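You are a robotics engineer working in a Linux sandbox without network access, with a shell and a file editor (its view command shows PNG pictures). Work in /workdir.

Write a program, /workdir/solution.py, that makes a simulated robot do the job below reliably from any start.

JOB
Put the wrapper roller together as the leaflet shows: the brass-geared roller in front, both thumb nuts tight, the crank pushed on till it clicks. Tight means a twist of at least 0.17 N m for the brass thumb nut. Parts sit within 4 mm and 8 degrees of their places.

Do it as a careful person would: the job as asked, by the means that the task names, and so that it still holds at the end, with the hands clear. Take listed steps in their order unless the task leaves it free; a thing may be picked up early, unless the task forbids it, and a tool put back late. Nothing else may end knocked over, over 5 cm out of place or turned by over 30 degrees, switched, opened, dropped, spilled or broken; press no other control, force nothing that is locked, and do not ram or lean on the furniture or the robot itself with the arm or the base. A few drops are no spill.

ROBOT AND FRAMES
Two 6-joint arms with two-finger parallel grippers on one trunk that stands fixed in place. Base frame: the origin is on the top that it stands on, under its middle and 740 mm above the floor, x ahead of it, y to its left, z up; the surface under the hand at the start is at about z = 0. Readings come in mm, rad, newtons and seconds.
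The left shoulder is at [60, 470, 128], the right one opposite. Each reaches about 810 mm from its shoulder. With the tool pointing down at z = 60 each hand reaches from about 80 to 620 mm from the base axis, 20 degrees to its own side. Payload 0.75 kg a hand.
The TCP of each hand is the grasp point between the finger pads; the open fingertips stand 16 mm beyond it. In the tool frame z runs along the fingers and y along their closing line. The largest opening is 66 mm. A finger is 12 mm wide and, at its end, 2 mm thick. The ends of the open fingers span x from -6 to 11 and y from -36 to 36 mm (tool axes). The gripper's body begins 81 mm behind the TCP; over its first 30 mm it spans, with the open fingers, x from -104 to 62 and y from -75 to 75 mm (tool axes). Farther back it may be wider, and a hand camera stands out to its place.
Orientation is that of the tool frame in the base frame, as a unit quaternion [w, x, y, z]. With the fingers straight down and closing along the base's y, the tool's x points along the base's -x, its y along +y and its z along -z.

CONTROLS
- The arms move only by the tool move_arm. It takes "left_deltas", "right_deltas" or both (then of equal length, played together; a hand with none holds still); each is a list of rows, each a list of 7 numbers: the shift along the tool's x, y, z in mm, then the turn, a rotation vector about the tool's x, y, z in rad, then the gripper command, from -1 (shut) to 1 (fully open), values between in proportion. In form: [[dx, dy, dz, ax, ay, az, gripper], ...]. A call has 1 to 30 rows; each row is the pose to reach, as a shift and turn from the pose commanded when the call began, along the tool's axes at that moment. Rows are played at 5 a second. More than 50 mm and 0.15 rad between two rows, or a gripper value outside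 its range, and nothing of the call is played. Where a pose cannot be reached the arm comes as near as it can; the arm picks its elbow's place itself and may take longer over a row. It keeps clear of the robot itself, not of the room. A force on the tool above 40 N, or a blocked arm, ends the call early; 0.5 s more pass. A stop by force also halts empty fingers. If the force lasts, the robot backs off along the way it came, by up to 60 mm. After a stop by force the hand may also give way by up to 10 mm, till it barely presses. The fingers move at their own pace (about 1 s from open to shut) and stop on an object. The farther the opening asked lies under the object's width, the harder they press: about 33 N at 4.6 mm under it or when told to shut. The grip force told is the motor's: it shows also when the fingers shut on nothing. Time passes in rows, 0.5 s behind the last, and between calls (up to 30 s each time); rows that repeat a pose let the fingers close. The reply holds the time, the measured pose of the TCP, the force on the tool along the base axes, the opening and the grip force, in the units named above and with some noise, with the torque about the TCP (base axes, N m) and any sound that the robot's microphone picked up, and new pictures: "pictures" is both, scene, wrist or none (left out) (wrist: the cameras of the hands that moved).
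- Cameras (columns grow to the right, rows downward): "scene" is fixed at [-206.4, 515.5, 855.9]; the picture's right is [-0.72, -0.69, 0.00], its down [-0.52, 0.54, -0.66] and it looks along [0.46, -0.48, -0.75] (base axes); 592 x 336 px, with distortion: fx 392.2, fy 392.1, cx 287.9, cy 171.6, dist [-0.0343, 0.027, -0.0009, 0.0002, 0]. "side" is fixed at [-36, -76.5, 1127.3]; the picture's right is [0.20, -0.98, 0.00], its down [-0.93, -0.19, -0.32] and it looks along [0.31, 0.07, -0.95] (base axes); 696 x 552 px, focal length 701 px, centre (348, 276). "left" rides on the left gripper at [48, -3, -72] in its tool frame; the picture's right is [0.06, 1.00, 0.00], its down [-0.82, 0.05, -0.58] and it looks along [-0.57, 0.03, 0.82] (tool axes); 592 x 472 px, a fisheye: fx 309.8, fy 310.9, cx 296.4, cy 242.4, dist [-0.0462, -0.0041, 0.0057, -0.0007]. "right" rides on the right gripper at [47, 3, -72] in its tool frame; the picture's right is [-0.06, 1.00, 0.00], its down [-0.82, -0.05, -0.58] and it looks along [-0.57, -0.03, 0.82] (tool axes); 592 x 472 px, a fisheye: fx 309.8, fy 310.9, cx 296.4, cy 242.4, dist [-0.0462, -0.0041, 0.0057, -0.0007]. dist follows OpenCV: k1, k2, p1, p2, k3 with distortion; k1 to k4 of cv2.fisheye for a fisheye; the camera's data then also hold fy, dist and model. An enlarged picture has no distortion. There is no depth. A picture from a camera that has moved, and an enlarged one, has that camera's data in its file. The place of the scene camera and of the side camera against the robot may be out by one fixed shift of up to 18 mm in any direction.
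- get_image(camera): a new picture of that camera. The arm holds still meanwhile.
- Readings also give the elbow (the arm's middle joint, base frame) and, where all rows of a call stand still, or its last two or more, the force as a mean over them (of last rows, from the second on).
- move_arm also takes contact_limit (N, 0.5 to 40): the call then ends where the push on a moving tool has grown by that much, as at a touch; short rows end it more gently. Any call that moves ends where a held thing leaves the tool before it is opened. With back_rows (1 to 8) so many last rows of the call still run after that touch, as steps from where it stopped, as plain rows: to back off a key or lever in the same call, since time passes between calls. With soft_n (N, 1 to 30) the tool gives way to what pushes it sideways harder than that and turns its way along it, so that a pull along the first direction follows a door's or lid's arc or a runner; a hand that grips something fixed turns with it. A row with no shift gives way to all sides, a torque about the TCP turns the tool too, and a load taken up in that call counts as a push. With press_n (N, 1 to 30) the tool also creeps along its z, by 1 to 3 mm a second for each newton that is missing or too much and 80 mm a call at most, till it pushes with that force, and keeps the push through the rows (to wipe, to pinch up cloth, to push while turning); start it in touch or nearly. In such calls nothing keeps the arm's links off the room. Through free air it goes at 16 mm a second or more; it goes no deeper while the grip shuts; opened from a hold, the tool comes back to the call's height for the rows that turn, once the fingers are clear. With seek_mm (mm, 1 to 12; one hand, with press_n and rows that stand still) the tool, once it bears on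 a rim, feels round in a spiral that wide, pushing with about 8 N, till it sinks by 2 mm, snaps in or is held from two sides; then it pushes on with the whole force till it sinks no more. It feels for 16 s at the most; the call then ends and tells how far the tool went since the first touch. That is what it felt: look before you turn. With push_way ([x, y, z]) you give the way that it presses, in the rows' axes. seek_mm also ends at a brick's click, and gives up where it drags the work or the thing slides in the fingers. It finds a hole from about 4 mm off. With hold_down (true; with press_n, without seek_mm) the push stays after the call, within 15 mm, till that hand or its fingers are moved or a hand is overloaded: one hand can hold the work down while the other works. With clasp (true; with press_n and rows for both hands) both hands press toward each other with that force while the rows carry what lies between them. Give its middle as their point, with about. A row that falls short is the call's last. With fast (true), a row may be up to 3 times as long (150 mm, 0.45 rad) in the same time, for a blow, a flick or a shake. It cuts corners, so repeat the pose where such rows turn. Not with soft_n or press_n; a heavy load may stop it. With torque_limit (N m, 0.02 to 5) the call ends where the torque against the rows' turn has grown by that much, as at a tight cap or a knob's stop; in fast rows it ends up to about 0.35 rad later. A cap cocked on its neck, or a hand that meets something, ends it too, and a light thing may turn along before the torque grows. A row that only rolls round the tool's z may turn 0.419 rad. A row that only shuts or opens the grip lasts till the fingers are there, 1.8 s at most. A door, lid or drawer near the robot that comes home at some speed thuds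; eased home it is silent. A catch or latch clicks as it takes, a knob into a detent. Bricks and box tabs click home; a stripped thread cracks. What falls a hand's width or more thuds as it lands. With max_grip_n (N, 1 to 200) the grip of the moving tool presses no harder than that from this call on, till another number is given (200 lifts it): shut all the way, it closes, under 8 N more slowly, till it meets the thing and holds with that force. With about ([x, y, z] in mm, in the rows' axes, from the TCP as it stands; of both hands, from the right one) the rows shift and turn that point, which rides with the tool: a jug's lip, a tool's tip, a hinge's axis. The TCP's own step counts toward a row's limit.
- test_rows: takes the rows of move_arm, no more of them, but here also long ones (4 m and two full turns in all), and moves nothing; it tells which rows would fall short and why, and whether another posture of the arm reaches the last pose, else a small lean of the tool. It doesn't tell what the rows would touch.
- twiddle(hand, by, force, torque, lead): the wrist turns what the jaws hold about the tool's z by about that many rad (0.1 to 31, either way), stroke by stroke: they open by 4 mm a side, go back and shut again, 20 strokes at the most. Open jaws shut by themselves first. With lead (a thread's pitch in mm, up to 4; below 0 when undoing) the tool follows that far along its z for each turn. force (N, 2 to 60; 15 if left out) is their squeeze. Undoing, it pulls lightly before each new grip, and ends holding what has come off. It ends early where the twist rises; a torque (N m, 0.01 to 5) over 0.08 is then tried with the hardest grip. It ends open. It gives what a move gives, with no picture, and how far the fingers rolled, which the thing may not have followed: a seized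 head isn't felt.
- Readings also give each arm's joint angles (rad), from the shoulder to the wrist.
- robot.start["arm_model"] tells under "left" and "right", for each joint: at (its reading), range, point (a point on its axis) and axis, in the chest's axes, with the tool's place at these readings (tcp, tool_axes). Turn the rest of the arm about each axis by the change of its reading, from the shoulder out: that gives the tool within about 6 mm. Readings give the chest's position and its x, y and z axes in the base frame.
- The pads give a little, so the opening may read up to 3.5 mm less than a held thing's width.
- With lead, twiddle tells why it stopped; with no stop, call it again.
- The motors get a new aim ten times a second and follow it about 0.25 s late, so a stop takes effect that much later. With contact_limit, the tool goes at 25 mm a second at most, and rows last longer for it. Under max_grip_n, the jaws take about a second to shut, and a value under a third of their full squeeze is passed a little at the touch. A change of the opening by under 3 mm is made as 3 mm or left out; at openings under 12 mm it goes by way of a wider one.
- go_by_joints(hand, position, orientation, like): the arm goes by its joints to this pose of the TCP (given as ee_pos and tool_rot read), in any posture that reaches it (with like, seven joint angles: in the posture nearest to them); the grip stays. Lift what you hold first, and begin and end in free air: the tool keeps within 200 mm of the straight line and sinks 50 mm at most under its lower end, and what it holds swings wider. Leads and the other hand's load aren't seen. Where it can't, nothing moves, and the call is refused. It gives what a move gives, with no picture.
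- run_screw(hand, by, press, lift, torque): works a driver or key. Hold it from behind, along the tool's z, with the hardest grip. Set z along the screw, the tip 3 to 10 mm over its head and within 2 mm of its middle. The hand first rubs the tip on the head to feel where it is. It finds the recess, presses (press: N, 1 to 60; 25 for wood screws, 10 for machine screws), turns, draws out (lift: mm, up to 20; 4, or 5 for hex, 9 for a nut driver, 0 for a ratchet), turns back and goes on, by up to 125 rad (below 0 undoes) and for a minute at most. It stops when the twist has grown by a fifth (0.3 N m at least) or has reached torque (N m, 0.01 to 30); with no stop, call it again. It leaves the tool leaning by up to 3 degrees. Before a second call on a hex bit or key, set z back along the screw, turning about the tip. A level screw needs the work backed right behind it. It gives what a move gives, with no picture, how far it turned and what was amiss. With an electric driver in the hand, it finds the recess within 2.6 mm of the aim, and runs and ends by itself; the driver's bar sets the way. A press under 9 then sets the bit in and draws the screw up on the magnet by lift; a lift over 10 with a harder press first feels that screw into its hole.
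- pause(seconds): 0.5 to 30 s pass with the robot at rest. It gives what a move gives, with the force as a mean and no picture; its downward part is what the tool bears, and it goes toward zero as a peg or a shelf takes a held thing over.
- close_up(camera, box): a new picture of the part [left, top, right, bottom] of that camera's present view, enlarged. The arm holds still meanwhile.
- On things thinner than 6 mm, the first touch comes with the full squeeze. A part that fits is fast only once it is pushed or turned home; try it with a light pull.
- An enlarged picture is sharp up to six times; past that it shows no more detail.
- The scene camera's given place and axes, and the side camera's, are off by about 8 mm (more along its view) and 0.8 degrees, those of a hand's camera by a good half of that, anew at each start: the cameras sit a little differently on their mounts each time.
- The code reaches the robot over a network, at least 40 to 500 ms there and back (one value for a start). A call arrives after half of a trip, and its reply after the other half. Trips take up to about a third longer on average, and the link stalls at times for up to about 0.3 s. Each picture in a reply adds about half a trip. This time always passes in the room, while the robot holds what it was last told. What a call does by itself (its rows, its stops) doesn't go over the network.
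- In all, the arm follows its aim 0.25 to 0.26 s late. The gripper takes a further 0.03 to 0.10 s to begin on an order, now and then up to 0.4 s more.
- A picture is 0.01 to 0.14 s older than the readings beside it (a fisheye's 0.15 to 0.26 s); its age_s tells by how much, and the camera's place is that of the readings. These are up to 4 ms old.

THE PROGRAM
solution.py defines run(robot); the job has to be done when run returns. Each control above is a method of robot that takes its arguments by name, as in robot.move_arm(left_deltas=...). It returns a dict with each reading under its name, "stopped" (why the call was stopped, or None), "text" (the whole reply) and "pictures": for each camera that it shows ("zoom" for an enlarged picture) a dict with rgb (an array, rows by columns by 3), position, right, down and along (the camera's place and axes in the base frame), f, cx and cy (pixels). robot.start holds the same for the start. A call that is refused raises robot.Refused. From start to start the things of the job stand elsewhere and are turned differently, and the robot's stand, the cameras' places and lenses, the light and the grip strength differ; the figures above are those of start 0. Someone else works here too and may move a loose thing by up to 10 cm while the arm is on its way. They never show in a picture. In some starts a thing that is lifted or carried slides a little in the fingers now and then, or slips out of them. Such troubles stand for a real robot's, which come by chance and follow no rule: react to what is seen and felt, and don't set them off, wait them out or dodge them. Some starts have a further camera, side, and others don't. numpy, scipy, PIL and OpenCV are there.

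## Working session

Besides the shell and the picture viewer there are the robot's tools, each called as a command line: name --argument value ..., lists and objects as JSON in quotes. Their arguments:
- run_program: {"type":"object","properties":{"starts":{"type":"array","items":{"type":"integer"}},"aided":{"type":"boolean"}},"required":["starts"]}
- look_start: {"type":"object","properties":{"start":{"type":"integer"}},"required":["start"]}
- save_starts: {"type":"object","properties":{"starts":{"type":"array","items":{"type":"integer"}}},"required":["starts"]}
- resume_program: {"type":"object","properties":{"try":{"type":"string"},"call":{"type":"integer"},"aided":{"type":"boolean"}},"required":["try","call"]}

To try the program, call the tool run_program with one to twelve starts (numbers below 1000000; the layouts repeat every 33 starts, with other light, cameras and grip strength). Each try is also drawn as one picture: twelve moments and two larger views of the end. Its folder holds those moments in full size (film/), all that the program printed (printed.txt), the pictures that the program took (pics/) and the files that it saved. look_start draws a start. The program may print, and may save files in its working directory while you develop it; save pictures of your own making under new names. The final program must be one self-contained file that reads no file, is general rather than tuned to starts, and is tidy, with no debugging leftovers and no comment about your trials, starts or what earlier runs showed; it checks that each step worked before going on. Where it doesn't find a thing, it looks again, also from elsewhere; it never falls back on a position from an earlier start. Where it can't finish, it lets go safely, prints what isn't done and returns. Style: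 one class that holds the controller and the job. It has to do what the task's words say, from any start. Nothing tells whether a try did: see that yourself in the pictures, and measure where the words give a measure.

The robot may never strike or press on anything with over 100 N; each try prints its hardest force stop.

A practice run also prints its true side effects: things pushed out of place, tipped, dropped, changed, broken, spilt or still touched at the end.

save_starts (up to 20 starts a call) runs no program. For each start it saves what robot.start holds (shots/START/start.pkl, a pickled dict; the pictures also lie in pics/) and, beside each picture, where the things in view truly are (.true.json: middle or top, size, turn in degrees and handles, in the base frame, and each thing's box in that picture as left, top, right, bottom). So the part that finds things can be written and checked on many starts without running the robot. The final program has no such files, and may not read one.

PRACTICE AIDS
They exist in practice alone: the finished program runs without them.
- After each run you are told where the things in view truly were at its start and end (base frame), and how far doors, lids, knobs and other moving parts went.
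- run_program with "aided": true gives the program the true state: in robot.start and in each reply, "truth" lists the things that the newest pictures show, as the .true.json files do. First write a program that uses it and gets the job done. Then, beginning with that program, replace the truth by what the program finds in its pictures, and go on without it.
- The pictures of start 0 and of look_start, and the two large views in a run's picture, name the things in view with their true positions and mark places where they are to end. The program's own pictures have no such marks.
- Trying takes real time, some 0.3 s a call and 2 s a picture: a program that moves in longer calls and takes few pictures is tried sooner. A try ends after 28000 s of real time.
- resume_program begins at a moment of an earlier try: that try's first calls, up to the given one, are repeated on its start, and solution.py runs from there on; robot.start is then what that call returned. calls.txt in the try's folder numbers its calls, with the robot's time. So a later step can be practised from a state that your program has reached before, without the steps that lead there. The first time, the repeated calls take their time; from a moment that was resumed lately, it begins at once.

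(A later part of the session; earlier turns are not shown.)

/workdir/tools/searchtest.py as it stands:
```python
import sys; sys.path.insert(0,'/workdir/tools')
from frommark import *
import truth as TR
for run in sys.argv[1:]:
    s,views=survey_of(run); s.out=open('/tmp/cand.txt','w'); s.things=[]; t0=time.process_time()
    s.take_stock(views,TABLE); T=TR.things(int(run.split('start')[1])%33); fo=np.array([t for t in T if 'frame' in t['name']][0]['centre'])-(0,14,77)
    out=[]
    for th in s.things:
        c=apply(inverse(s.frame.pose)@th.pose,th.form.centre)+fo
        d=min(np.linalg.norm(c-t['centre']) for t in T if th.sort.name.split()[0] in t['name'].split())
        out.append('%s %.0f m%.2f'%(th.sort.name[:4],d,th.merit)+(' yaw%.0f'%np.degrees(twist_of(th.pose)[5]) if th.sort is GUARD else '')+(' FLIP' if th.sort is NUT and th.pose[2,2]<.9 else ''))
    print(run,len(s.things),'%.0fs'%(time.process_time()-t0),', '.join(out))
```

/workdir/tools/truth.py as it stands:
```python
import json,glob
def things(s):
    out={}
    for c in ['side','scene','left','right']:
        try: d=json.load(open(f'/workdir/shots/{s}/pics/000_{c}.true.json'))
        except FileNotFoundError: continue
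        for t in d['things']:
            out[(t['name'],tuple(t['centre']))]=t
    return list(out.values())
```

```bash
cd /workdir && (python3 tools/searchtest.py 036_start{1,3,4,5,6,9} > /tmp/a.txt 2>&1 & python3 tools/searchtest.py 036_start{10,11,12,13,14,15} > /tmp/b.txt 2>&1; wait); cat /tmp/a.txt /tmp/b.txt | cut -c1-260
```

```text
036_start1 12 14s hopp 10 m0.65, bloc 147 m0.78, bloc 92 m0.75, driv 1 m0.50, idle 2 m0.52, nut 19 m0.63, nut 43 m0.57, cran 1 m0.61, pan 71 m0.73, guar 1 m0.83 yaw0, bar 1 m0.90, bar 0 m0.87
036_start3 12 14s hopp 2 m0.65, bloc 1 m0.80, bloc 1 m0.76, driv 1 m0.50, idle 1 m0.54, nut 1 m0.64, nut 1 m0.54, cran 2 m0.65, pan 1 m0.59, guar 1 m0.77 yaw0, bar 1 m0.90, bar 2 m0.82
036_start4 12 14s hopp 1 m0.61, bloc 1 m0.78, bloc 1 m0.76, driv 1 m0.41, idle 3 m0.51, nut 1 m0.60, nut 1 m0.59, cran 2 m0.67, pan 2 m0.60, guar 1 m0.74 yaw0, bar 1 m0.90, bar 1 m0.90
036_start5 12 14s hopp 1 m0.58, bloc 1 m0.79, bloc 0 m0.74, driv 1 m0.46, idle 1 m0.51, nut 0 m0.63, nut 1 m0.61, cran 1 m0.59, pan 1 m0.69, guar 0 m0.78 yaw0, bar 1 m0.91, bar 0 m0.90
036_start6 12 14s hopp 1 m0.71, bloc 1 m0.79, bloc 1 m0.75, driv 1 m0.44, idle 1 m0.44, nut 1 m0.56, nut 1 m0.48, cran 1 m0.68, pan 2 m0.68, guar 1 m0.86 yaw0, bar 1 m0.77, bar 1 m0.70
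036_start9 12 15s hopp 1 m0.58, bloc 1 m0.74, bloc 0 m0.73, driv 1 m0.53, idle 1 m0.50, nut 1 m0.63, nut 1 m0.61, cran 2 m0.59, pan 1 m0.65, guar 1 m0.80 yaw-0, bar 1 m0.90, bar 2 m0.71
036_start10 12 14s hopp 2 m0.61, bloc 1 m0.79, bloc 2 m0.76, driv 2 m0.40, idle 1 m0.48, nut 1 m0.60, nut 1 m0.48, cran 2 m0.65, pan 1 m0.61, guar 1 m0.79 yaw0, bar 2 m0.89, bar 1 m0.89
036_start11 12 14s hopp 1 m0.61, bloc 2 m0.80, bloc 0 m0.67, driv 2 m0.43, idle 2 m0.49, nut 1 m0.64, nut 1 m0.55, cran 1 m0.69, pan 2 m0.58, guar 1 m0.76 yaw0, bar 2 m0.91, bar 0 m0.90
036_start12 12 14s hopp 1 m0.65, bloc 1 m0.78, bloc 1 m0.75, driv 1 m0.50, idle 2 m0.52, nut 1 m0.63, nut 1 m0.57, cran 1 m0.61, pan 2 m0.73, guar 1 m0.83 yaw0, bar 1 m0.90, bar 0 m0.87
036_start13 12 14s hopp 2 m0.62, bloc 1 m0.77, bloc 0 m0.76, driv 1 m0.46, idle 1 m0.51, nut 0 m0.66, nut 1 m0.65, cran 1 m0.54, pan 4 m0.64, guar 1 m0.76 yaw-0, bar 2 m0.91, bar 1 m0.87
036_start14 12 14s hopp 1 m0.58, bloc 1 m0.79, bloc 2 m0.66, driv 1 m0.44, idle 2 m0.48, nut 1 m0.65, nut 1 m0.59, cran 1 m0.64, pan 0 m0.60, guar 1 m0.76 yaw-0, bar 1 m0.91, bar 0 m0.89
036_start15 12 14s hopp 0 m0.49, bloc 1 m0.74, bloc 2 m0.70, driv 1 m0.47, idle 1 m0.53, nut 1 m0.64, nut 1 m0.60, cran 1 m0.61, pan 1 m0.66, guar 1 m0.81 yaw0, bar 2 m0.90, bar 1 m0.71
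```

```bash
cd /workdir && ls && wc -l src/*.py && cat solution.py | head -30 && cat tools/lg && ls runs | tail -20
```

```text
pics
runs
shots
solution.py
src
src_036
start0
tools
v
   191 src/a_geometry.py
   193 src/b_parts.py
   225 src/c_vision.py
   174 src/c_wsearch.py
   113 src/d_arm.py
   477 src/e_control.py
   112 src/f_plan.py
   452 src/g_handle.py
  1937 total
import sys; sys.path.insert(0,'/workdir/tools')
from harness import *
def run(robot): Dev(robot).go()
#!/bin/bash
# lg RUN [from_call] [to_call] : compact log
awk -v a=${2:-30} -v b=${3:-99999} '($1+0>=a && $1+0<=b) || $1+0==0' /workdir/runs/$1*/log.txt | grep -v -e candidate -e MARK | cut -c1-${W:-190}
029_start8
030_start7
031_start7
032_start7
033_start7
034_start7
035_start7
036_start1
036_start10
036_start11
036_start12
036_start13
036_start14
036_start15
036_start3
036_start4
036_start5
036_start6
036_start9
037_start4
```

```bash
cd /workdir && cat tools/harness.py && cat tools/build.py
```

```text
"""dev harness: logs, checkpoints"""
import sys,time,pickle,traceback
sys.path.insert(0,'/workdir/tools')
import lib
from lib import *
def fmt(a):
    if isinstance(a,(float,np.floating)): return '%.2f'%a
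    if isinstance(a,np.ndarray) and a.shape==(6,): return '['+' '.join('%.1f'%x for x in a*[1,1,1,57.3,57.3,57.3])+']'
    if isinstance(a,np.ndarray) and a.shape==(4,4): return fmt(twist_of(a))
    if isinstance(a,(list,tuple,np.ndarray)): return '['+' '.join(fmt(x) for x in a)+']'
    return str(a)
class Spy:
    def __init__(s,robot): s.r=robot; s.n=0; s.pics=0; s.truth=robot.start.get('truth'); s.start=robot.start; s.Refused=robot.Refused; s.time=0; s.last=None
    def __getattr__(s,name):
        f=getattr(s.r,name)
        def call(**kw):
            s.n+=1; r=f(**kw); s.time=r.get('time_s',s.time); s.last=r
            if r.get('pictures'): s.pics+=1
            odd=[l for l in r.get('text','').split('\n') if l.split(':')[0] not in s.start and not any(w in l for w in ('stops so far','mean force','joints allow','stopped in row'))]
            keys=[(k,r[k]) for k in r if k not in s.start and not any(w in k for w in ('stops so far','mean force','joints allow','stopped in row'))]
            if (odd or keys) and name!='get_image': print('%4d %4.0f'%(s.n,s.time),'ODD',name,odd,keys,file=s.out)
            if r.get('truth'): s.truth=r['truth']
            return r
        return call
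class Dev(WrapperRollerJob):
    def __init__(s,robot):
        s.out=open('log.txt','w',buffering=1); s.traces=[]; s.snaps=[]; s.t0=time.time()
        spy=Spy(robot); spy.out=s.out; super().__init__(spy)
    def log(s,*a): print('%4d %4.0f'%(s.robot.n,s.robot.time),*map(fmt,a),file=s.out)
    def trace(s,arm,learn): s.traces.append(dict(n=s.robot.n,hand=arm.hand,goal=arm.goal,q=arm.q,cmd=arm.command,learn=learn,sag=arm.sag,ways=arm.ways,held=arm.held.sort.name if arm.held else None,force=s.reply[arm.hand+'_ft_force']))
    def keep(s,v):
        v.n=s.robot.n; cv2.imwrite('look%04d.png'%v.n,v.rgb[...,::-1])
    def snap(s,views,things,expected):
        th=[s.frame,s.board,*things]
        s.log('  study',' '.join('%s%d %s'%(v.carrier.arm.hand[0],v.n,fmt(twist_of(inverse(e)@v.carrier.pose))) for v,e in zip(views,expected)),' '.join('%s:%.2f/%d'%(t.sort.name[:5] if hasattr(t,'sort') else 'fb'[t is s.board],getattr(t,'support',0),getattr(t,'count',0)) for t in th))
        for view,e in zip(views,expected):
            p=s.other(view.carrier.arm)
            s.snaps.append(dict(n=view.n,view={k:v for k,v in vars(view).items() if k not in('rgb','soft','blinds','carrier','shows')},carrier=view.carrier.pose,q=view.carrier.q,gap=view.carrier.gap,hand=view.carrier.arm.hand,expected=e,partner=(p.hand,p.q,s.tool(p),p.gap),
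            things=[(t.sort.name if hasattr(t,'sort') else 'board',t.pose) for t in th],screens=[(t.sort.name,t.pose) for t in s.things if not any(t is o for o in things)]))
    def true(s,name):
        """true place of things of that name, in the true frame's axes"""
        T=s.robot.truth or []; fr=[t for t in T if 'frame' in t['name']]
        if not fr: return None
        R=turn(Z*(fr[0]['yaw']+90)*DEG); o=np.array(fr[0]['centre'])-R@(0,14,77)
        return ' '.join('T%s yaw %d tilt %d'%(np.round(R.T@(np.array(t['centre'])-o)).astype(int).tolist(),t['yaw'],t['tilt']) for t in T if name.split()[0] in t['name'].split())+' frame %s %d'%(fr[0]['centre'][:2],fr[0]['yaw'])
    def mark(s,name):
        s.log('MARK',name)
        def th(t): return dict(sort=t.sort.name,pose=t.pose,seat=t.seat,**{k:v for k,v in vars(t).items() if k in('tight','done','tries','origin','propped')})
        idx=lambda t:None if t is None else [k for k,o in enumerate(s.things) if o is t][0]
        st=dict(things=[th(t) for t in s.things],frame=s.frame.pose,fcov=s.frame.covariance,board=s.board.pose,arms=[{**vars(a),'held':idx(a.held),'view':NS(**{**vars(a.view),'soft':None,'blinds':(),'carrier':None})} for a in s.arms],n=s.robot.n,time=s.robot.time,name=name,clicked=s.clicked,last_place=s.last_place)
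        pickle.dump(st,open('mark_%04d.pkl'%s.robot.n,'wb'))
    def resume(s):
        """restores the state saved at the moment robot.start is from"""
        st0=s.robot.start
        if st0['time_s']<1: return False
        for f in sorted(glob.glob('/workdir/runs/*/mark_*.pkl'))[::-1]:
            st=pickle.load(open(f,'rb'))
            if abs(st['time']-st0['time_s'])<0.6 and all(np.abs(a['read'][:3,3]-st0[a['hand']+'_ee_pos']).max()<1.5 for a in st['arms']): break
        else: raise Exception('no mark for %s'%st0['time_s'])
        K={k.name:k for k in LEAFLET_ORDER}
        s.things=[NS(**{'tight':False,'propped':False,'origin':t['pose'],**t,'sort':K[t['sort']],'form':K[t['sort']].form}) for t in st['things']]
        s.frame=NS(form=FRAME,pose=st['frame'],covariance=st['fcov'],support=0,count=0); s.board=NS(form=BOARD,pose=st['board'],support=0,count=0)
        s.last_place=st.get('last_place'); s.arms=[NS(**{'misses':[],'grasp':NS(width=a.get('width'),cost=0),**a,'held':None if a['held'] is None else s.things[a['held']]}) for a in st['arms']]
        s.clicked=st.get('clicked',False); s.robot.n=st['n']; s.robot.time=st['time']; s.note(st0); s.log('resumed',f,st['name']); return True
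    def go(s):
        try:
            if not s.resume(): s.run()
            else:
                try:
                    for sort in LEAFLET_ORDER: s.mount(sort)
                except (RuntimeError,LookupError) as e: print('Stopped:',e)
                s.withdraw(); print([sort.name for sort in LEAFLET_ORDER if not s.done(sort)])
        except Exception: s.log(traceback.format_exc()[-1500:]); print(traceback.format_exc()[-300:])
        finally: s.save()
    def save(s):
        pickle.dump(dict(traces=s.traces,snaps=s.snaps),open('dev.pkl','wb'))
        print('calls',s.robot.n,'pics',s.robot.pics,'real %.0f cpu %.0f'%(time.time()-s.t0,time.process_time()))
"""writes the final solution.py from src/"""
import glob,re,sys
src=''.join(open(f).read() for f in sorted(glob.glob('/workdir/src/*.py')))
src=''.join(l for l in src.splitlines(True) if not l.rstrip().endswith('# DEV'))
src=re.sub(r'\n{4,}','\n\n\n',src)
open(sys.argv[1] if len(sys.argv)>1 else '/workdir/solution.py','w').write(src)
```

run_program --starts '[4,5,11,9]' --aided true

```text
start 4: the program ran to its end; ended at 1363 s after 857 calls; force stops 0; side effects: none; picture: runs/038_start4/film.png
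truly, at the start (base frame, mm): steel flour pan middle [262.0, 386.0, 18.0], turned 109.0 degrees; white wiper bar middle [515.0, -290.0, 23.0], turned -90.0 degrees; drive roller middle [490.0, 281.0, 25.0], turned 0.0 degrees; blue bearing block middle [132.0, 184.0, 15.0], turned 50.0 degrees; white wiper bar middle [470.0, -290.0, 23.0], turned -90.0 degrees; idler roller middle [420.0, 292.0, 25.0], turned 0.0 degrees; blue bearing block middle [238.0, 39.0, 23.0], turned 166.0 degrees; yellow hopper middle [243.0, -422.0, 26.0], turned 97.0 degrees; grey gear guard middle [375.0, -195.0, 58.0], turned -90.0 degrees; brass thumb nut middle [275.0, -129.0, 17.0], turned -13.0 degrees; brass thumb nut middle [269.0, -204.0, 17.0], turned 75.0 degrees; crank middle [400.0, -317.0, 19.0], turned 0.0 degrees; delivery label middle [295.0, -650.0, 75.0], turned -90.0 degrees; label feeder middle [321.0, -650.0, 38.0], turned -90.0 degrees; red roller frame middle [415.0, 14.0, 77.0], turned -90.0 degrees; prawn dumpling pack middle [125.0, -665.0, 20.0], turned -87.0 degrees
truly, at the end (base frame, mm): steel flour pan middle [414.0, -1.0, 31.0], turned -90.0 degrees; white wiper bar middle [377.0, -1.0, 105.0], turned 90.0 degrees; drive roller middle [399.0, -3.0, 98.0], turned 0.0 degrees; blue bearing block middle [415.0, -90.0, 118.0], turned 90.0 degrees; white wiper bar middle [453.0, 0.0, 105.0], turned -90.0 degrees; idler roller middle [430.0, 5.0, 98.0], turned 180.0 degrees; blue bearing block middle [415.0, 91.0, 118.0], turned -87.0 degrees; yellow hopper middle [416.0, -1.0, 134.0], turned -90.0 degrees; grey gear guard middle [416.0, 114.0, 71.0], turned -90.0 degrees; brass thumb nut middle [415.0, 90.0, 142.0], turned 53.0 degrees; brass thumb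 nut middle [415.0, -90.0, 142.0], turned 22.0 degrees; crank middle [399.0, -145.0, 70.0], turned 175.0 degrees; delivery label middle [295.0, -650.0, 75.0], turned -90.0 degrees; label feeder middle [321.0, -650.0, 38.0], turned -90.0 degrees; prawn dumpling pack middle [125.0, -665.0, 20.0], turned -87.0 degrees; chicken dumpling pack middle [25.0, -665.0, 20.0], turned -87.0 degrees
The wrapper roller is put together.
calls 857 pics 118 real 1549 cpu 65

start 5: the program ran to its end; ended at 1087 s after 672 calls; force stops 0; side effects: none; picture: runs/038_start5/film.png
truly, at the start (base frame, mm): steel flour pan middle [274.0, 270.0, 18.0], turned -166.0 degrees; white wiper bar middle [515.0, -290.0, 23.0], turned -90.0 degrees; drive roller middle [490.0, 281.0, 25.0], turned 0.0 degrees; blue bearing block middle [280.0, 145.0, 23.0], turned 0.0 degrees; white wiper bar middle [470.0, -290.0, 23.0], turned -90.0 degrees; idler roller middle [420.0, 292.0, 25.0], turned 0.0 degrees; blue bearing block middle [225.0, 52.0, 19.0], turned 55.0 degrees; yellow hopper middle [204.0, -325.0, 26.0], turned -55.0 degrees; grey gear guard middle [375.0, -195.0, 58.0], turned -90.0 degrees; brass thumb nut middle [294.0, -44.0, 17.0], turned 3.0 degrees; brass thumb nut middle [275.0, -155.0, 17.0], turned -90.0 degrees; crank middle [400.0, -317.0, 19.0], turned 0.0 degrees; red roller frame middle [415.0, 14.0, 77.0], turned -90.0 degrees; green drying board middle [385.0, 0.0, 11.0], turned -90.0 degrees; wrapper roller leaflet middle [637.0, 0.0, 133.0], turned -90.0 degrees
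truly, at the end (base frame, mm): steel flour pan middle [413.0, 2.0, 31.0], turned -90.0 degrees; white wiper bar middle [377.0, 0.0, 105.0], turned -90.0 degrees; drive roller middle [399.0, -2.0, 98.0], turned 0.0 degrees; blue bearing block middle [414.0, 91.0, 118.0], turned 90.0 degrees; white wiper bar middle [452.0, -1.0, 105.0], turned -90.0 degrees; idler roller middle [430.0, 6.0, 98.0], turned 180.0 degrees; blue bearing block middle [414.0, -89.0, 118.0], turned -90.0 degrees; yellow hopper middle [415.0, -1.0, 134.0], turned 90.0 degrees; grey gear guard middle [415.0, 115.0, 71.0], turned -90.0 degrees; brass thumb nut middle [415.0, 90.0, 142.0], turned 81.0 degrees; brass thumb nut middle [415.0, -90.0, 142.0], turned 2.0 degrees; crank middle [399.0, -144.0, 70.0], turned 2.0 degrees; delivery label middle [295.0, -650.0, 75.0], turned -90.0 degrees; label feeder middle [321.0, -650.0, 38.0], turned -90.0 degrees; prawn dumpling pack middle [125.0, -665.0, 20.0], turned -87.0 degrees; chicken dumpling pack middle [25.0, -665.0, 20.0], turned -87.0 degrees
The wrapper roller is put together.
calls 672 pics 101 real 1272 cpu 58

start 11: the program ran to its end; ended at 1397 s after 711 calls; force stops 0; side effects: none; picture: runs/038_start11/film.png
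truly, at the start (base frame, mm): steel flour pan middle [218.0, 351.0, 17.0], turned -33.0 degrees; white wiper bar middle [515.0, -290.0, 23.0], turned -90.0 degrees; drive roller middle [490.0, 281.0, 25.0], turned 0.0 degrees; blue bearing block middle [171.0, -119.0, 15.0], turned 70.0 degrees; white wiper bar middle [470.0, -290.0, 23.0], turned -90.0 degrees; idler roller middle [420.0, 292.0, 25.0], turned 0.0 degrees; blue bearing block middle [284.0, -10.0, 23.0], turned -12.0 degrees; yellow hopper middle [215.0, -323.0, 26.0], turned 123.0 degrees; grey gear guard middle [375.0, -195.0, 58.0], turned -90.0 degrees; brass thumb nut middle [282.0, -111.0, 17.0], turned -109.0 degrees; brass thumb nut middle [295.0, -190.0, 17.0], turned 63.0 degrees; crank middle [400.0, -317.0, 19.0], turned 0.0 degrees; red roller frame middle [415.0, 14.0, 77.0], turned -90.0 degrees; green drying board middle [385.0, 0.0, 11.0], turned -90.0 degrees; wrapper roller leaflet middle [637.0, 0.0, 133.0], turned -90.0 degrees
truly, at the end (base frame, mm): steel flour pan middle [413.0, 1.0, 31.0], turned 90.0 degrees; white wiper bar middle [377.0, -2.0, 105.0], turned -90.0 degrees; drive roller middle [399.0, -2.0, 98.0], turned 0.0 degrees; blue bearing block middle [415.0, -89.0, 118.0], turned 90.0 degrees; white wiper bar middle [453.0, 0.0, 105.0], turned -90.0 degrees; idler roller middle [431.0, 5.0, 98.0], turned 180.0 degrees; blue bearing block middle [415.0, 90.0, 118.0], turned 90.0 degrees; yellow hopper middle [415.0, -1.0, 134.0], turned -90.0 degrees; grey gear guard middle [414.0, 114.0, 71.0], turned -90.0 degrees; brass thumb nut middle [415.0, 90.0, 142.0], turned -164.0 degrees; brass thumb nut middle [415.0, -90.0, 142.0], turned 98.0 degrees; crank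 middle [399.0, -144.0, 70.0], turned 2.0 degrees; delivery label middle [295.0, -650.0, 75.0], turned -90.0 degrees; label feeder middle [321.0, -650.0, 38.0], turned -90.0 degrees; prawn dumpling pack middle [125.0, -665.0, 20.0], turned -87.0 degrees; chicken dumpling pack middle [25.0, -665.0, 20.0], turned -87.0 degrees
The wrapper roller is put together.
calls 711 pics 103 real 1548 cpu 57

start 9: the program ran to its end; ended at 1423 s after 771 calls; force stops 0; side effects: none; picture: runs/038_start9/film.png
truly, at the start (base frame, mm): steel flour pan middle [273.0, 328.0, 18.0], turned 35.0 degrees; white wiper bar middle [554.0, -328.0, 15.0], turned 89.0 degrees; drive roller middle [490.0, 281.0, 25.0], turned 0.0 degrees; blue bearing block middle [207.0, -65.0, 10.0], turned -5.0 degrees; white wiper bar middle [470.0, -290.0, 23.0], turned -90.0 degrees; idler roller middle [420.0, 292.0, 25.0], turned 0.0 degrees; blue bearing block middle [210.0, 156.0, 10.0], turned 160.0 degrees; yellow hopper middle [258.0, -353.0, 30.0], turned 167.0 degrees; grey gear guard middle [375.0, -195.0, 58.0], turned -90.0 degrees; brass thumb nut middle [275.0, -85.0, 17.0], turned -90.0 degrees; brass thumb nut middle [275.0, -155.0, 17.0], turned -90.0 degrees; crank middle [400.0, -317.0, 19.0], turned 0.0 degrees; red roller frame middle [415.0, 14.0, 77.0], turned -90.0 degrees; green drying board middle [385.0, 0.0, 11.0], turned -90.0 degrees; wrapper roller leaflet middle [644.0, 2.0, 133.0], turned -90.0 degrees
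truly, at the end (base frame, mm): steel flour pan middle [414.0, 0.0, 31.0], turned 90.0 degrees; white wiper bar middle [377.0, -2.0, 105.0], turned 90.0 degrees; drive roller middle [400.0, -2.0, 98.0], turned 0.0 degrees; blue bearing block middle [415.0, -91.0, 118.0], turned 91.0 degrees; white wiper bar middle [453.0, -1.0, 105.0], turned -90.0 degrees; idler roller middle [431.0, 5.0, 98.0], turned 180.0 degrees; blue bearing block middle [415.0, 91.0, 118.0], turned 89.0 degrees; yellow hopper middle [416.0, 0.0, 134.0], turned -90.0 degrees; grey gear guard middle [416.0, 115.0, 71.0], turned -90.0 degrees; brass thumb nut middle [415.0, -90.0, 142.0], turned 48.0 degrees; brass thumb nut middle [415.0, 90.0, 142.0], turned -96.0 degrees; crank middle [401.0, -144.0, 70.0], turned 2.0 degrees; delivery label middle [295.0, -650.0, 75.0], turned -90.0 degrees; label feeder middle [321.0, -650.0, 38.0], turned -90.0 degrees; prawn dumpling pack middle [125.0, -665.0, 20.0], turned -87.0 degrees; chicken dumpling pack middle [25.0, -665.0, 20.0], turned -87.0 degrees
The wrapper roller is put together.
calls 771 pics 109 real 1638 cpu 59
```

```bash
cd /workdir && for s in 4 5 11 9; do echo == $s; grep -E "TROUBLE|ODD|nudge|slip|lost" runs/038_start$s/log.txt | cut -c1-170 | head -24; done
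```

```text
== 4
  81  124 TROUBLE the pan did not go in
 127  173   nudge [4.80 -1.36 3.98] T[1, -1, 31] yaw -90 tilt 0 frame [415.0, 14.0] -90
 128  174   nudge [-4.81 -0.47 3.61] T[-1, -1, 31] yaw -90 tilt 0 frame [415.0, 14.0] -90
 129  175   nudge [0.04 -0.36 4.56] T[-1, -1, 31] yaw -90 tilt 0 frame [415.0, 14.0] -90
 851 1352 ODD move_arm ['heard: snap'] [('heard', 'snap')]
== 5
  79  116   nudge [4.25 -0.47 2.42] T[1, 1, 31] yaw -90 tilt 0 frame [415.0, 14.0] -90
  80  117   nudge [-5.88 -0.22 2.73] T[-1, 1, 31] yaw -90 tilt 0 frame [415.0, 14.0] -90
  81  119   nudge [-0.20 1.02 2.82] T[-1, 2, 31] yaw -90 tilt 0 frame [415.0, 14.0] -90
 666 1077 ODD move_arm ['heard: snap'] [('heard', 'snap')]
== 11
  78  145   nudge [4.73 1.70 0.91] T[2, 1, 31] yaw 90 tilt 0 frame [415.0, 14.0] -90
  79  146   nudge [-5.56 -0.16 3.23] T[-1, 0, 31] yaw 90 tilt 0 frame [415.0, 14.0] -90
  80  148   nudge [-0.21 2.06 1.79] T[-1, 1, 31] yaw 90 tilt 0 frame [415.0, 14.0] -90
 705 1384 ODD move_arm ['heard: snap'] [('heard', 'snap')]
== 9
  59  114 TROUBLE the left hand was pushed aside
  77  137 TROUBLE the pan was held up on its way
  92  156 TROUBLE the left hand was pushed aside
 128  199   nudge [4.83 0.96 0.94] T[2, 0, 31] yaw 90 tilt 0 frame [415.0, 14.0] -90
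 129  201   nudge [-5.23 0.18 2.55] T[-1, 0, 31] yaw 90 tilt 0 frame [415.0, 14.0] -90
 130  202   nudge [-0.56 1.06 2.72] T[-1, 0, 31] yaw 90 tilt 0 frame [415.0, 14.0] -90
 765 1411 ODD move_arm ['heard: snap'] [('heard', 'snap')]
```

```bash
cd /workdir && cat src/g_handle.py
```

```text
    # ------------------------------------------------------------ watching a part

    def refit(self, views, thing, starts, doubt, **options):
        refit(views, thing, [self.frame] + [other for other in self.things if other is not thing], starts, doubt, **options)

    def inspect(self, thing, arms):
        """Looks at a part that isn't in a hand; False if it isn't about where it was thought to be."""
        views, before = self.look(*arms), thing.pose
        self.study(views, learn=False)
        means, doubt = self.expected(thing)
        self.refit(views, thing, [moved(mean, 6 * way) for way in (0 * X, X, -X, Y, -Y) for mean in means], doubt)
        if thing.sort is NUT:
            self.sort_out_nut(views, thing)
        means, doubt = self.expected(thing)
        self.refit(views, thing, means, doubt, reaches=(5, 3))
        self.study(views, [thing], [belief(thing, thing.pose, doubt)], (5, 3))
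        if thing.support < 0.5:
            thing.pose = before
        return thing.support >= 0.5

    def check_hold(self, arm, watched=False):
        """Looks how the part sits in the fingers and where the hand is, with the other hand too if that watches."""
        views = self.look(arm, self.other(arm)) if watched else self.look(arm)
        hand, thing, to_part = views[0].carrier, arm.held, adjoint(inverse(arm.hold))
        self.check_grip(arm)
        doubt = to_part @ HOLD_DOUBT @ to_part.T
        thing.pose = hand.pose @ arm.hold
        self.study(views, learn=False)
        self.refit(views, thing, [hand.pose @ step(slide) @ arm.hold for slide in SLIDES], doubt)
        self.study(views, [thing], [belief(thing, arm.hold, doubt, hand)], (5, 3))
        self.log('  hold', twist_of(inverse(hand.pose) @ thing.pose @ inverse(arm.hold)), arm.gap, 'at', inverse(self.frame.pose) @ thing.pose @ pose(thing.form.centre), self.true(thing.sort.name) if watched else '')  # DEV
        if thing.support > 0.4:
            arm.hold = inverse(hand.pose) @ thing.pose

    def post_lookout(self, arm, tools):
        """Sends the other hand to where it best sees the held part at the last of these poses; False if there is no place."""
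        partner, form, place = self.other(arm), arm.held.form, tools[-1] @ arm.hold
        busy = [body for tool in tools for body in self.bodies(arm, tool, WIDEST) + link_bodies(arm.hand, nearest_readings(arm, tool))]
        screens = [SimpleNamespace(form=one, pose=there) for one, there in self.obstacles() + hand_bodies(tools[-1], arm.gap)]
        part, centre = SimpleNamespace(form=form, pose=place), apply(place, form.centre)
        x, y, _ = centre - SHOULDER[partner.hand]
        scale, options = np.repeat((1, form.radius), 3), []
        partner.opening = WIDEST
        for turned, lean, roll, distance in itertools.product((0, 25, -25, 50, -50), (25, 45, 65), (0, 140, -140), (260, 320, 380)):
            tool = aimed(pointing(np.arctan2(y, x) / DEG + turned, lean, roll), centre, distance)
            q = readings_for(partner, tool)
            if q is None or self.room_for(partner, q, self.obstacles()) < 19:
                continue
            if clearance(hand_bodies(tool, WIDEST) + link_bodies(partner.hand, q), busy, 45) < 45:
                continue
            view = SimpleNamespace(**{**vars(partner.view), 'carrier': SimpleNamespace(pose=tool),
                                      'blinds': hand_bodies(pose(), WIDEST)[:4]})
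            edges = visible_edges(view, part, screens, 5)
            slopes = edge_slopes(edges, part)[edges.free] / scale
            doubt = np.trace(np.linalg.inv(slopes.T @ slopes + np.eye(6)))
            options.append((doubt + (strain(q) + abs(roll) / 300) / 10, q))
        if options:
            self.log('  lookout', len(options), min(o[0] for o in options))  # DEV
            self.travel(partner, min(options, key=lambda option: option[0])[1])
        return bool(options)

    def forget(self, thing):
        """Strikes a part off what is known; the search for it begins where it last was."""
        self.things = [other for other in self.things if other is not thing]
        self.last_place = apply(thing.pose, thing.form.centre)

    def look_round(self, arm, point):
        """Two pictures of the table round a point, from different sides, as far as they are in reach."""
        x, y = point - SHOULDER[arm.hand][:2]
        views = [self.overlook(arm, point, np.arctan2(y, x) / DEG + turned) for turned in (-35, 35)]
        return [view for view in views if view]

    def locate(self, sort):
        """Looks for a part of a sort that isn't known: with one hand and then both where it last was, then all over."""
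        rounds = [(functools.partial(self.survey, turned), TABLE) for turned in (0, 25, -25)]
        if self.last_place is not None:
            middle, self.last_place = self.last_place[:2], None
            rounds[:0] = [(functools.partial(self.look_round, arm, middle), (middle - 190, middle + 190))
                          for arm in self.arms[::1 if middle[1] > 0 else -1]]
        views, known = [], sum(thing.sort is sort for thing in self.things)
        for take_pictures, bounds in rounds:
            new = take_pictures()
            for view in new:
                self.study([view], reaches=(20, 10, 5, 3))
            views = new + views[:2]
            if new:
                self.take_stock(views, bounds, sort)
            if sum(thing.sort is sort for thing in self.things) > known:
                return
        raise LookupError(f'no {sort.name} was found')

    # ------------------------------------------------------------ handling a part

    def hover(self, arm, tool, thing):
        """The farthest of some poses behind a tool pose that is in reach and clear."""
        obstacles = self.obstacles([thing])
        for back in (55, 42):
            q = readings_for(arm, tool @ pose(-Z * back))
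            if q is not None and self.room_for(arm, q, obstacles) > 8:
                return tool @ pose(-Z * back)
        return tool @ pose(-Z * BACK)

    def take(self, thing):
        """Picks a part up, unless a close look shows it so far off that it needs a new plan."""
        thing.origin = thing.pose
        plan = self.plan(thing, functools.partial(self.choose, thing))
        if plan is None:
            self.forget(thing)
            raise RuntimeError(f'no hand can take the {thing.sort.name}')
        arm, hold = plan.arm, plan.hold
        self.log('PLAN', thing.sort.name, thing.pose, plan.arm.hand, plan.cost, 'open', plan.opening, 'to', plan.leave.target.place, plan.leave.drop, plan.leave.opening)  # DEV
        self.park(self.other(arm))
        arm.opening = plan.opening
        self.travel(arm, self.reach(arm, self.hover(arm, thing.pose @ hold.tool, thing)))
        if not self.inspect(thing, [arm]):
            self.forget(thing)
            raise RuntimeError(f'the {thing.sort.name} is not where it was')
        self.log('  seen', twist_of(inverse(thing.origin) @ thing.pose))  # DEV
        if apart(thing.origin, thing.pose) > 7:
            return
        tool = thing.pose @ hold.tool
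        self.settle(arm, tool @ pose(-Z * 24), tool[:3, 2], 1.3)
        arm.misses.append(tool)
        if self.advance(arm, tool, np.inf, 13, 6) > 4:
            self.forget(thing)
            raise RuntimeError(f'the fingers did not get round the {thing.sort.name}')
        self.log('  at grasp', twist_of(inverse(tool) @ self.tool(arm)))  # DEV
        self.set_fingers(arm, 0)
        self.log('  shut', twist_of(inverse(tool) @ self.tool(arm)), arm.gap)  # DEV
        if abs(arm.gap - hold.width + 1) > 5 or arm.gap < 0.7:
            self.set_fingers(arm, plan.opening)
            self.forget(thing)
            raise RuntimeError(f'the fingers did not shut on the {thing.sort.name}')
        reached = inverse(arm.misses.pop()) @ self.tool(arm)
        arm.held, arm.grasp, arm.tries, thing.propped, self.clicked = thing, hold, 0, False, False
        arm.hold = inverse(hold.tool @ step(twist_of(reached) * (1, 0, 1, 0, 1, 0)))
        self.line(arm, moved(tool, LIFT * Z), 0.3, learn=0.7)
        self.check_grip(arm)

    @staticmethod
    def check_grip(arm):
        if arm.held and arm.gap < 0.7:
            raise RuntimeError(f'the {arm.held.sort.name} has left the fingers')

    def tool_for(self, arm, target, offset):
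        """The tool's pose with the part that it holds at an offset from a target."""
        place = target.place if target.seat is None else self.frame.pose @ target.seat @ arm.held.sort.poise
        return moved(place, offset) @ inverse(arm.hold)

    def align(self, arm, target, offset, way, watched):
        """Brings the held part to an offset from a target, by sight."""
        form = arm.held.form
        for _ in range(3):
            self.check_hold(arm, watched)
            tool, points = self.tool_for(arm, target, offset), apply(arm.hold, 0.7 * box(*zip(form.low, form.high)))
            far = apart(self.tool(arm), tool)
            off = self.settle(arm, tool, way, 2.0 if target.seat is None else arm.held.sort.slack, points)
            self.log('  align', far, off)  # DEV
            if far < 4:
                break
        if off > 4:
            raise RuntimeError(f'the {arm.held.sort.name} could not be brought in line')

    def advance(self, arm, tool, enough, stride=5.0, lag=7.5):
        """Goes on in short steps, keeping what the hand holds on its line, till it is at a pose or stays behind by lag.

        Where it is held up more than enough mm short of there, it feels about sideways. Tells how far short it ends."""
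        start, point = true_tool(arm, arm.goal), apply(arm.hold, arm.held.form.centre) if arm.held else np.zeros(3)
        length, way = np.linalg.norm(tool[:3, 3] - start[:3, 3]), unit(tool[:3, 3] - start[:3, 3])
        sideways, feeling = along_z(tool[:3, 3], way)[:3, :2], list(FEELING)
        gone, trim, aside = 0.0, np.zeros(2), np.zeros(2)
        while True:
            short = (tool[:3, 3] - self.tool(arm)[:3, 3]) @ way
            held_up = short - (length - gone) > lag
            if short < 1 or held_up and (short < enough or not feeling):
                return short
            miss = (apply(self.tool(arm), point) - apply(between(start, tool, min(gone / length, 1)), point)) @ sideways - aside
            if np.linalg.norm(miss) > 5.5:
                raise RuntimeError(f'the {arm.hand} hand was pushed aside')
            trim = np.clip(trim - 0.5 * miss * (np.linalg.norm(miss) > 0.4), -3, 3)
            if held_up:
                aside = feeling.pop(0)
            else:
                gone += np.clip(short - 0.5, 1.5, stride)
            shift = way * max(gone - length, 0) + sideways @ (trim + aside)
            self.line(arm, moved(between(start, tool, min(gone / length, 1)), shift))
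            self.check_grip(arm)
            self.log('    step', length - gone, self.tool(arm)[:3, 3] - true_tool(arm, arm.goal)[:3, 3] + sideways @ (trim + aside), sideways @ trim, self.reply[arm.hand + '_ft_force'])  # DEV

    def release(self, arm, opening, shake=False):
        """Opens the fingers and draws them off the part; with shake, they first nudge it to and fro so that it drops in."""
        thing, tool = arm.held, self.tool(arm)
        if apart(true_tool(arm, arm.goal), tool) > 2.5:
            self.relax(arm)
        thing.pose, arm.held = tool @ arm.hold, None
        if shake:
            self.set_fingers(arm, arm.grasp.width + 8)
            for shift in (8, -8, 0):
                self.line(arm, moved(tool, shift * self.frame.pose[:3, 0]), 0.3)
                self.log('  nudge', self.tool(arm)[:3, 3] - tool[:3, 3], self.true('pan'))  # DEV
        self.set_fingers(arm, opening)
        self.line(arm, self.hover(arm, tool, thing), 0.3)

    def deliver(self, arm):
        """Takes the held part to its target, lets go of it there and looks how it lies."""
        thing, hold = arm.held, SimpleNamespace(**{**vars(arm.grasp), 'tool': inverse(arm.hold)})
        leave = self.plan(thing, functools.partial(self.delivery, arm, hold), arm.tries < 4)
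        if leave is None:
            raise RuntimeError(f'there is no place for the {thing.sort.name}')
        target, way = leave.target, -unit(leave.target.route[-1])
        self.log('DELIVER', thing.sort.name, arm.hand, leave.cost, 'to', target.place, leave.drop, leave.opening)  # DEV
        arm.tries += 1
        tools = [self.tool_for(arm, target, offset) for offset in target.route]
        if apart(self.tool(arm), tools[0]) > 15:
            self.park(self.other(arm))
        self.travel(arm, self.reach(arm, tools[0]))
        end = self.tool_for(arm, target, -way * leave.drop)
        watched = self.post_lookout(arm, [end, end @ pose(-Z * 55), *tools])
        arm.way_out = list(tools[:1])
        for k, (offset, onward) in enumerate(zip(target.route, [*target.route[1:], 0 * way])):
            if k and self.advance(arm, self.tool_for(arm, target, offset), 4, 8) > 4:
                raise RuntimeError(f'the {thing.sort.name} was held up on its way')
            self.align(arm, target, offset, unit(onward - offset), watched)
            arm.way_out.insert(0, self.tool(arm))
        enough = np.inf if target.seat is None else max(4, target.drop - leave.drop)
        short = self.advance(arm, self.tool_for(arm, target, -way * (leave.drop or -1)), enough)
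        if thing.sort is CRANK and target.seat is not None and short < 10:
            short = self.push(arm, self.tool_for(arm, target, 0 * way), way, 12)
        self.log('  short', short, self.true(thing.sort.name))  # DEV
        if short > enough:
            raise RuntimeError(f'the {thing.sort.name} did not go in')
        arm.way_out = []
        self.frame.covariance = self.frame.covariance + FRAME_DOUBT * (target.seat is not None)
        self.release(arm, leave.opening, thing.sort is PAN and target.seat is not None)
        self.set_fingers(arm, WIDEST)
        if target.seat is None:
            if not self.inspect(thing, self.arms if watched else [arm]):
                self.forget(thing)
        elif thing.sort is CRANK:
            thing.seat = target.seat
        else:
            self.confirm(thing, target.seat, arm, watched)

    def in_seat(self, thing, seat, arms):
        """Whether pictures show a part in a seat about as well as anywhere near it; leaves it where they show it best."""
        views, sort = self.look(*arms), thing.sort
        self.study(views, learn=False)
        place, way = self.frame.pose @ seat, self.frame.pose[:3, :3] @ unit(sort.route[-1])
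        self.refit(views, thing, [moved(place, way * rise) for rise in (0, 6, 12, 20, 28)], spread(3, 4), good=1)
        free, free_pose = thing.support, thing.pose
        self.refit(views, thing, [place], SEAT_DOUBT, reaches=(8, 5, 3))
        self.log('  left at', sort.name, 'free', free, inverse(self.frame.pose) @ free_pose, 'seat', thing.support, thing.count, inverse(self.frame.pose) @ thing.pose, self.true(sort.name))  # DEV
        if thing.support < free - 0.12 or not seated(sort, place, thing.pose):
            thing.support, thing.pose = free, free_pose
        self.study(views, [thing], [belief(thing, thing.pose, spread(0.2, 0.1))], (3,))
        return thing.support > 0.5 and seated(sort, place, thing.pose)

    def confirm(self, thing, seat, arm, watched):
        """Looks, if need be from two heights, whether a part that was let go is in its seat, and notes that."""
        arms = [arm, self.other(arm)] if watched else [arm]
        thing.seat = None
        if not self.in_seat(thing, seat, arms):
            self.follow(arm, [self.raised(arm, arm.q, 60)], 0.6)
            if not self.in_seat(thing, seat, arms):
                if thing.support < 0.5:
                    self.forget(thing)
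                raise RuntimeError(f'the {thing.sort.name} is not in its seat')
        thing.seat = inverse(self.frame.pose) @ thing.pose

    # ------------------------------------------------------------ the nuts

    def wrench(self, seat):
        """The hand for turning a nut down into a seat, and its pose on the frame: as upright as the reach allows, wound back."""
        middle = apply(self.frame.pose @ seat, 11 * Z)
        for lean, arm in itertools.product(range(12), self.arms[::1 if middle[1] > 0 else -1]):
            x, y, _ = middle - SHOULDER[arm.hand]
            tool = pose(middle, pointing(np.arctan2(y, x) / DEG, lean)) @ pose(-9 * Z)
            q = readings_for(arm, tool)
            if q is not None and q[2] > 0.55 and readings_for(arm, tool @ pose(-Z * 18)) is not None:
                q[5] = -SIGN[arm.hand] * WOUND_BACK
                return arm, inverse(self.frame.pose) @ true_tool(arm, q)
        raise RuntimeError('no hand reaches the nut')

    def tighten(self, nut):
        """Turns a nut down in long strokes till it is snug; it is tight once it then stands a short stroke with a proof twist."""
        stud = min(NUT.seats, key=lambda seat: np.linalg.norm(seat[:3, 3] - nut.seat[:3, 3]))
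        seat = moved(stud, -Z * THREAD)
        arm, hold = self.wrench(seat)
        self.park(self.other(arm))
        arm.opening = 46
        self.travel(arm, self.reach(arm, self.frame.pose @ hold @ pose(-Z * 14)))
        self.study(self.look(arm))
        snug, proofs = False, itertools.chain(PROOFS, itertools.repeat(PROOFS[-1]))
        for stroke in range(20):
            tool = self.frame.pose @ hold @ pose(axes=turn(Z * 0.12 * (stroke % 3)))
            self.roll(arm, SIGN[arm.hand] * (self.reach(arm, tool)[5] - arm.goal[5]))
            if apart(self.tool(arm), tool) > 2.5:
                self.settle(arm, tool, tool[:3, 2], 1.0, tries=4)
                self.relax(arm)
            self.set_fingers(arm, 0)
            if abs(arm.gap - 22) < 3 and snug:
                nut.tight, snug = self.roll(arm, 0.6, 0.12, torque_limit=next(proofs)), False
            elif abs(arm.gap - 22) < 3:
                snug = self.roll(arm, STROKE, 0.25, torque_limit=SNUG)
            astray = abs(arm.gap - 22) > 3 or apart(self.tool(arm), tool, 0) > 7
            self.set_fingers(arm, 40)
            if nut.tight or astray:
                break
        self.frame.covariance = self.frame.covariance + FRAME_DOUBT
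        self.follow(arm, [self.raised(arm, arm.q, 15), self.raised(arm, arm.q, 50)], 0.4)
        self.set_fingers(arm, WIDEST)
        if not nut.tight:
            raise RuntimeError('a nut did not get tight')
        nut.tight = False
        self.confirm(nut, seat, arm, False)
        nut.tight = True

    # ------------------------------------------------------------ the crank

    def pusher(self, hub, gap):
        """The tool's pose with the fingertips square on to the end of the crank's hub, so far from it."""
        axes = self.frame.pose[:3, :3]
        tips = pose(apply(hub, -HUB_LENGTH * Y) - gap * axes[:, 1], axes @ pointing(90, 90, 90))
        return tips @ pose((-PAD_X, 0, -FINGER_TIP))

    def watch_crank(self, crank, arm):
        """Looks how the crank hangs on the shaft; it swings down and creeps out a little as long as it is loose."""
        views, seat = self.look(arm), self.frame.pose @ CRANK.seats[0]
        self.study(views, learn=False)
        starts = [seat @ hanging for hanging in HANGING[::-1 if self.clicked else 1]]
        starts += [between(seat, self.frame.pose @ crank.seat, share) for share in (0.25, 0.5, 0.75, 1)]
        self.refit(views, crank, starts, spread((1.5, 4, 1.5), (5, 12, 4)))
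        x, y, z = apply(inverse(seat) @ crank.pose, -10 * Y)
        self.log('  crank', crank.support, inverse(seat) @ crank.pose, self.clicked, self.true('crank'))  # DEV
        if crank.support < 0.5 or np.hypot(x, z) > 6 or y < -29:
            self.forget(crank)
            raise RuntimeError('the crank is not on the shaft')
        crank.seat = inverse(self.frame.pose) @ crank.pose
        self.study(views, [crank], [belief(crank, crank.pose, spread(1, 1))], (3,))

    def press_home(self, crank):
        """Pushes the crank along the shaft with the fingertips till it clicks, and looks whether it stays there."""
        arm, way = self.arms[1], self.frame.pose[:3, 1]
        self.park(self.other(arm))
        arm.opening = 44
        crank.pose = self.frame.pose @ CRANK.seats[0] @ HANGING[0]
        self.travel(arm, self.reach(arm, self.pusher(crank.pose, 25)), 8)
        self.watch_crank(crank, arm)
        if not self.clicked:
            arm.way_out = [self.tool(arm)]
            self.set_fingers(arm, 9)
            self.settle(arm, self.pusher(crank.pose, 8), way, 0.7)
            self.advance(arm, self.pusher(self.frame.pose @ CRANK.seats[0], 3), np.inf, 4, 3)
            self.push(arm, self.pusher(self.frame.pose @ CRANK.seats[0], 0), way, 36)
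            self.frame.covariance = self.frame.covariance + FRAME_DOUBT
            self.line(arm, arm.way_out.pop(), 0.3)
            self.set_fingers(arm, 44)
            self.watch_crank(crank, arm)
        crank.tight = self.clicked and crank.seat[1, 3] > CRANK.seats[0][1, 3] - 5.5
        if not crank.tight:
            self.clicked = False
            raise RuntimeError('the crank did not click home')

    # ------------------------------------------------------------ the job

    def recover(self):
        """After a step that failed: takes note of what has left the fingers and gets the hands into free air."""
        self.frame.covariance = self.frame.covariance + FRAME_DOUBT
        for arm in self.arms:
            if arm.held and arm.gap < 0.7:
                arm.held.pose = self.tool(arm) @ arm.hold
                self.forget(arm.held)
                arm.held = None
            way_out, arm.way_out = arm.way_out, []
            if not way_out and not arm.held and self.room_for(arm, arm.q, self.obstacles()) < 5:
                way_out = [self.tool(arm) @ pose(-Z * BACK)]
            for tool in way_out:
                if readings_for(arm, tool) is not None:
                    self.line(arm, tool, 0.3)
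            for _ in range(5):
                if self.room_for(arm, arm.q, self.obstacles()) < 3:
                    self.follow(arm, [self.raised(arm, arm.q, 25)], 0.3)

    def unfastened(self):
        """The nuts and the crank that are on their studs or shaft but not yet fast there."""
        return [thing for thing in self.things if thing.sort in (NUT, CRANK) and thing.seat is not None and not thing.tight]

    def done(self, sort):
        seats_taken = sum(thing.sort is sort and thing.seat is not None for thing in self.things)
        return seats_taken == len(sort.seats) and not any(thing.sort is sort for thing in self.unfastened())

    def next_step(self, sort):
        arm = next((arm for arm in self.arms if arm.held), None)
        loose = [thing for thing in self.things if thing.sort is sort and thing.seat is None]
        self.mark('step ' + sort.name)  # DEV
        if arm:
            self.deliver(arm)
        elif self.unfastened():
            (self.tighten if sort is NUT else self.press_home)(self.unfastened()[0])
        elif loose and self.last_place is None:
            self.take(max(loose, key=lambda thing: thing.pose[2, 3] > 60))
        else:
            self.locate(sort)

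    def mount(self, sort):
        """Gets all parts of a sort into their seats, going on from however things stand after a mishap."""
        troubles, shaken = [], False
        for _ in range(4 * PATIENCE):
            if self.done(sort) or len(troubles) > PATIENCE:
                break
            try:
                if shaken:
                    shaken = False
                    self.recover()
                self.next_step(sort)
            except RuntimeError as error:
                self.log('TROUBLE', error)  # DEV
                troubles, shaken = troubles + [error], True
        if not self.done(sort):
            raise RuntimeError(troubles[-1] if troubles else f'the {sort.name} did not get to its seat')

    def withdraw(self):
        """Puts down what a hand still holds and takes both hands away from the work."""
        for arm in self.arms * 2:
            try:
                self.recover()
                if arm.held:
                    arm.tries = PATIENCE
                    self.deliver(arm)
                self.park(arm)
            except RuntimeError as error:
                print('While withdrawing:', error)

    def run(self):
        try:
            for arm in self.arms:
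                self.synchronise(arm)
            for arm in self.arms:
                self.park(arm)
            self.get_bearings()
            for sort in LEAFLET_ORDER:
                self.mount(sort)
        except (RuntimeError, LookupError) as error:
            print('Stopped:', error)
        self.withdraw()
        undone = [sort.name for sort in LEAFLET_ORDER if not self.done(sort)]
        print('Not done: ' + ', '.join(undone) if undone else 'The wrapper roller is put together.')


def run(robot):
    WrapperRollerJob(robot).run()
```

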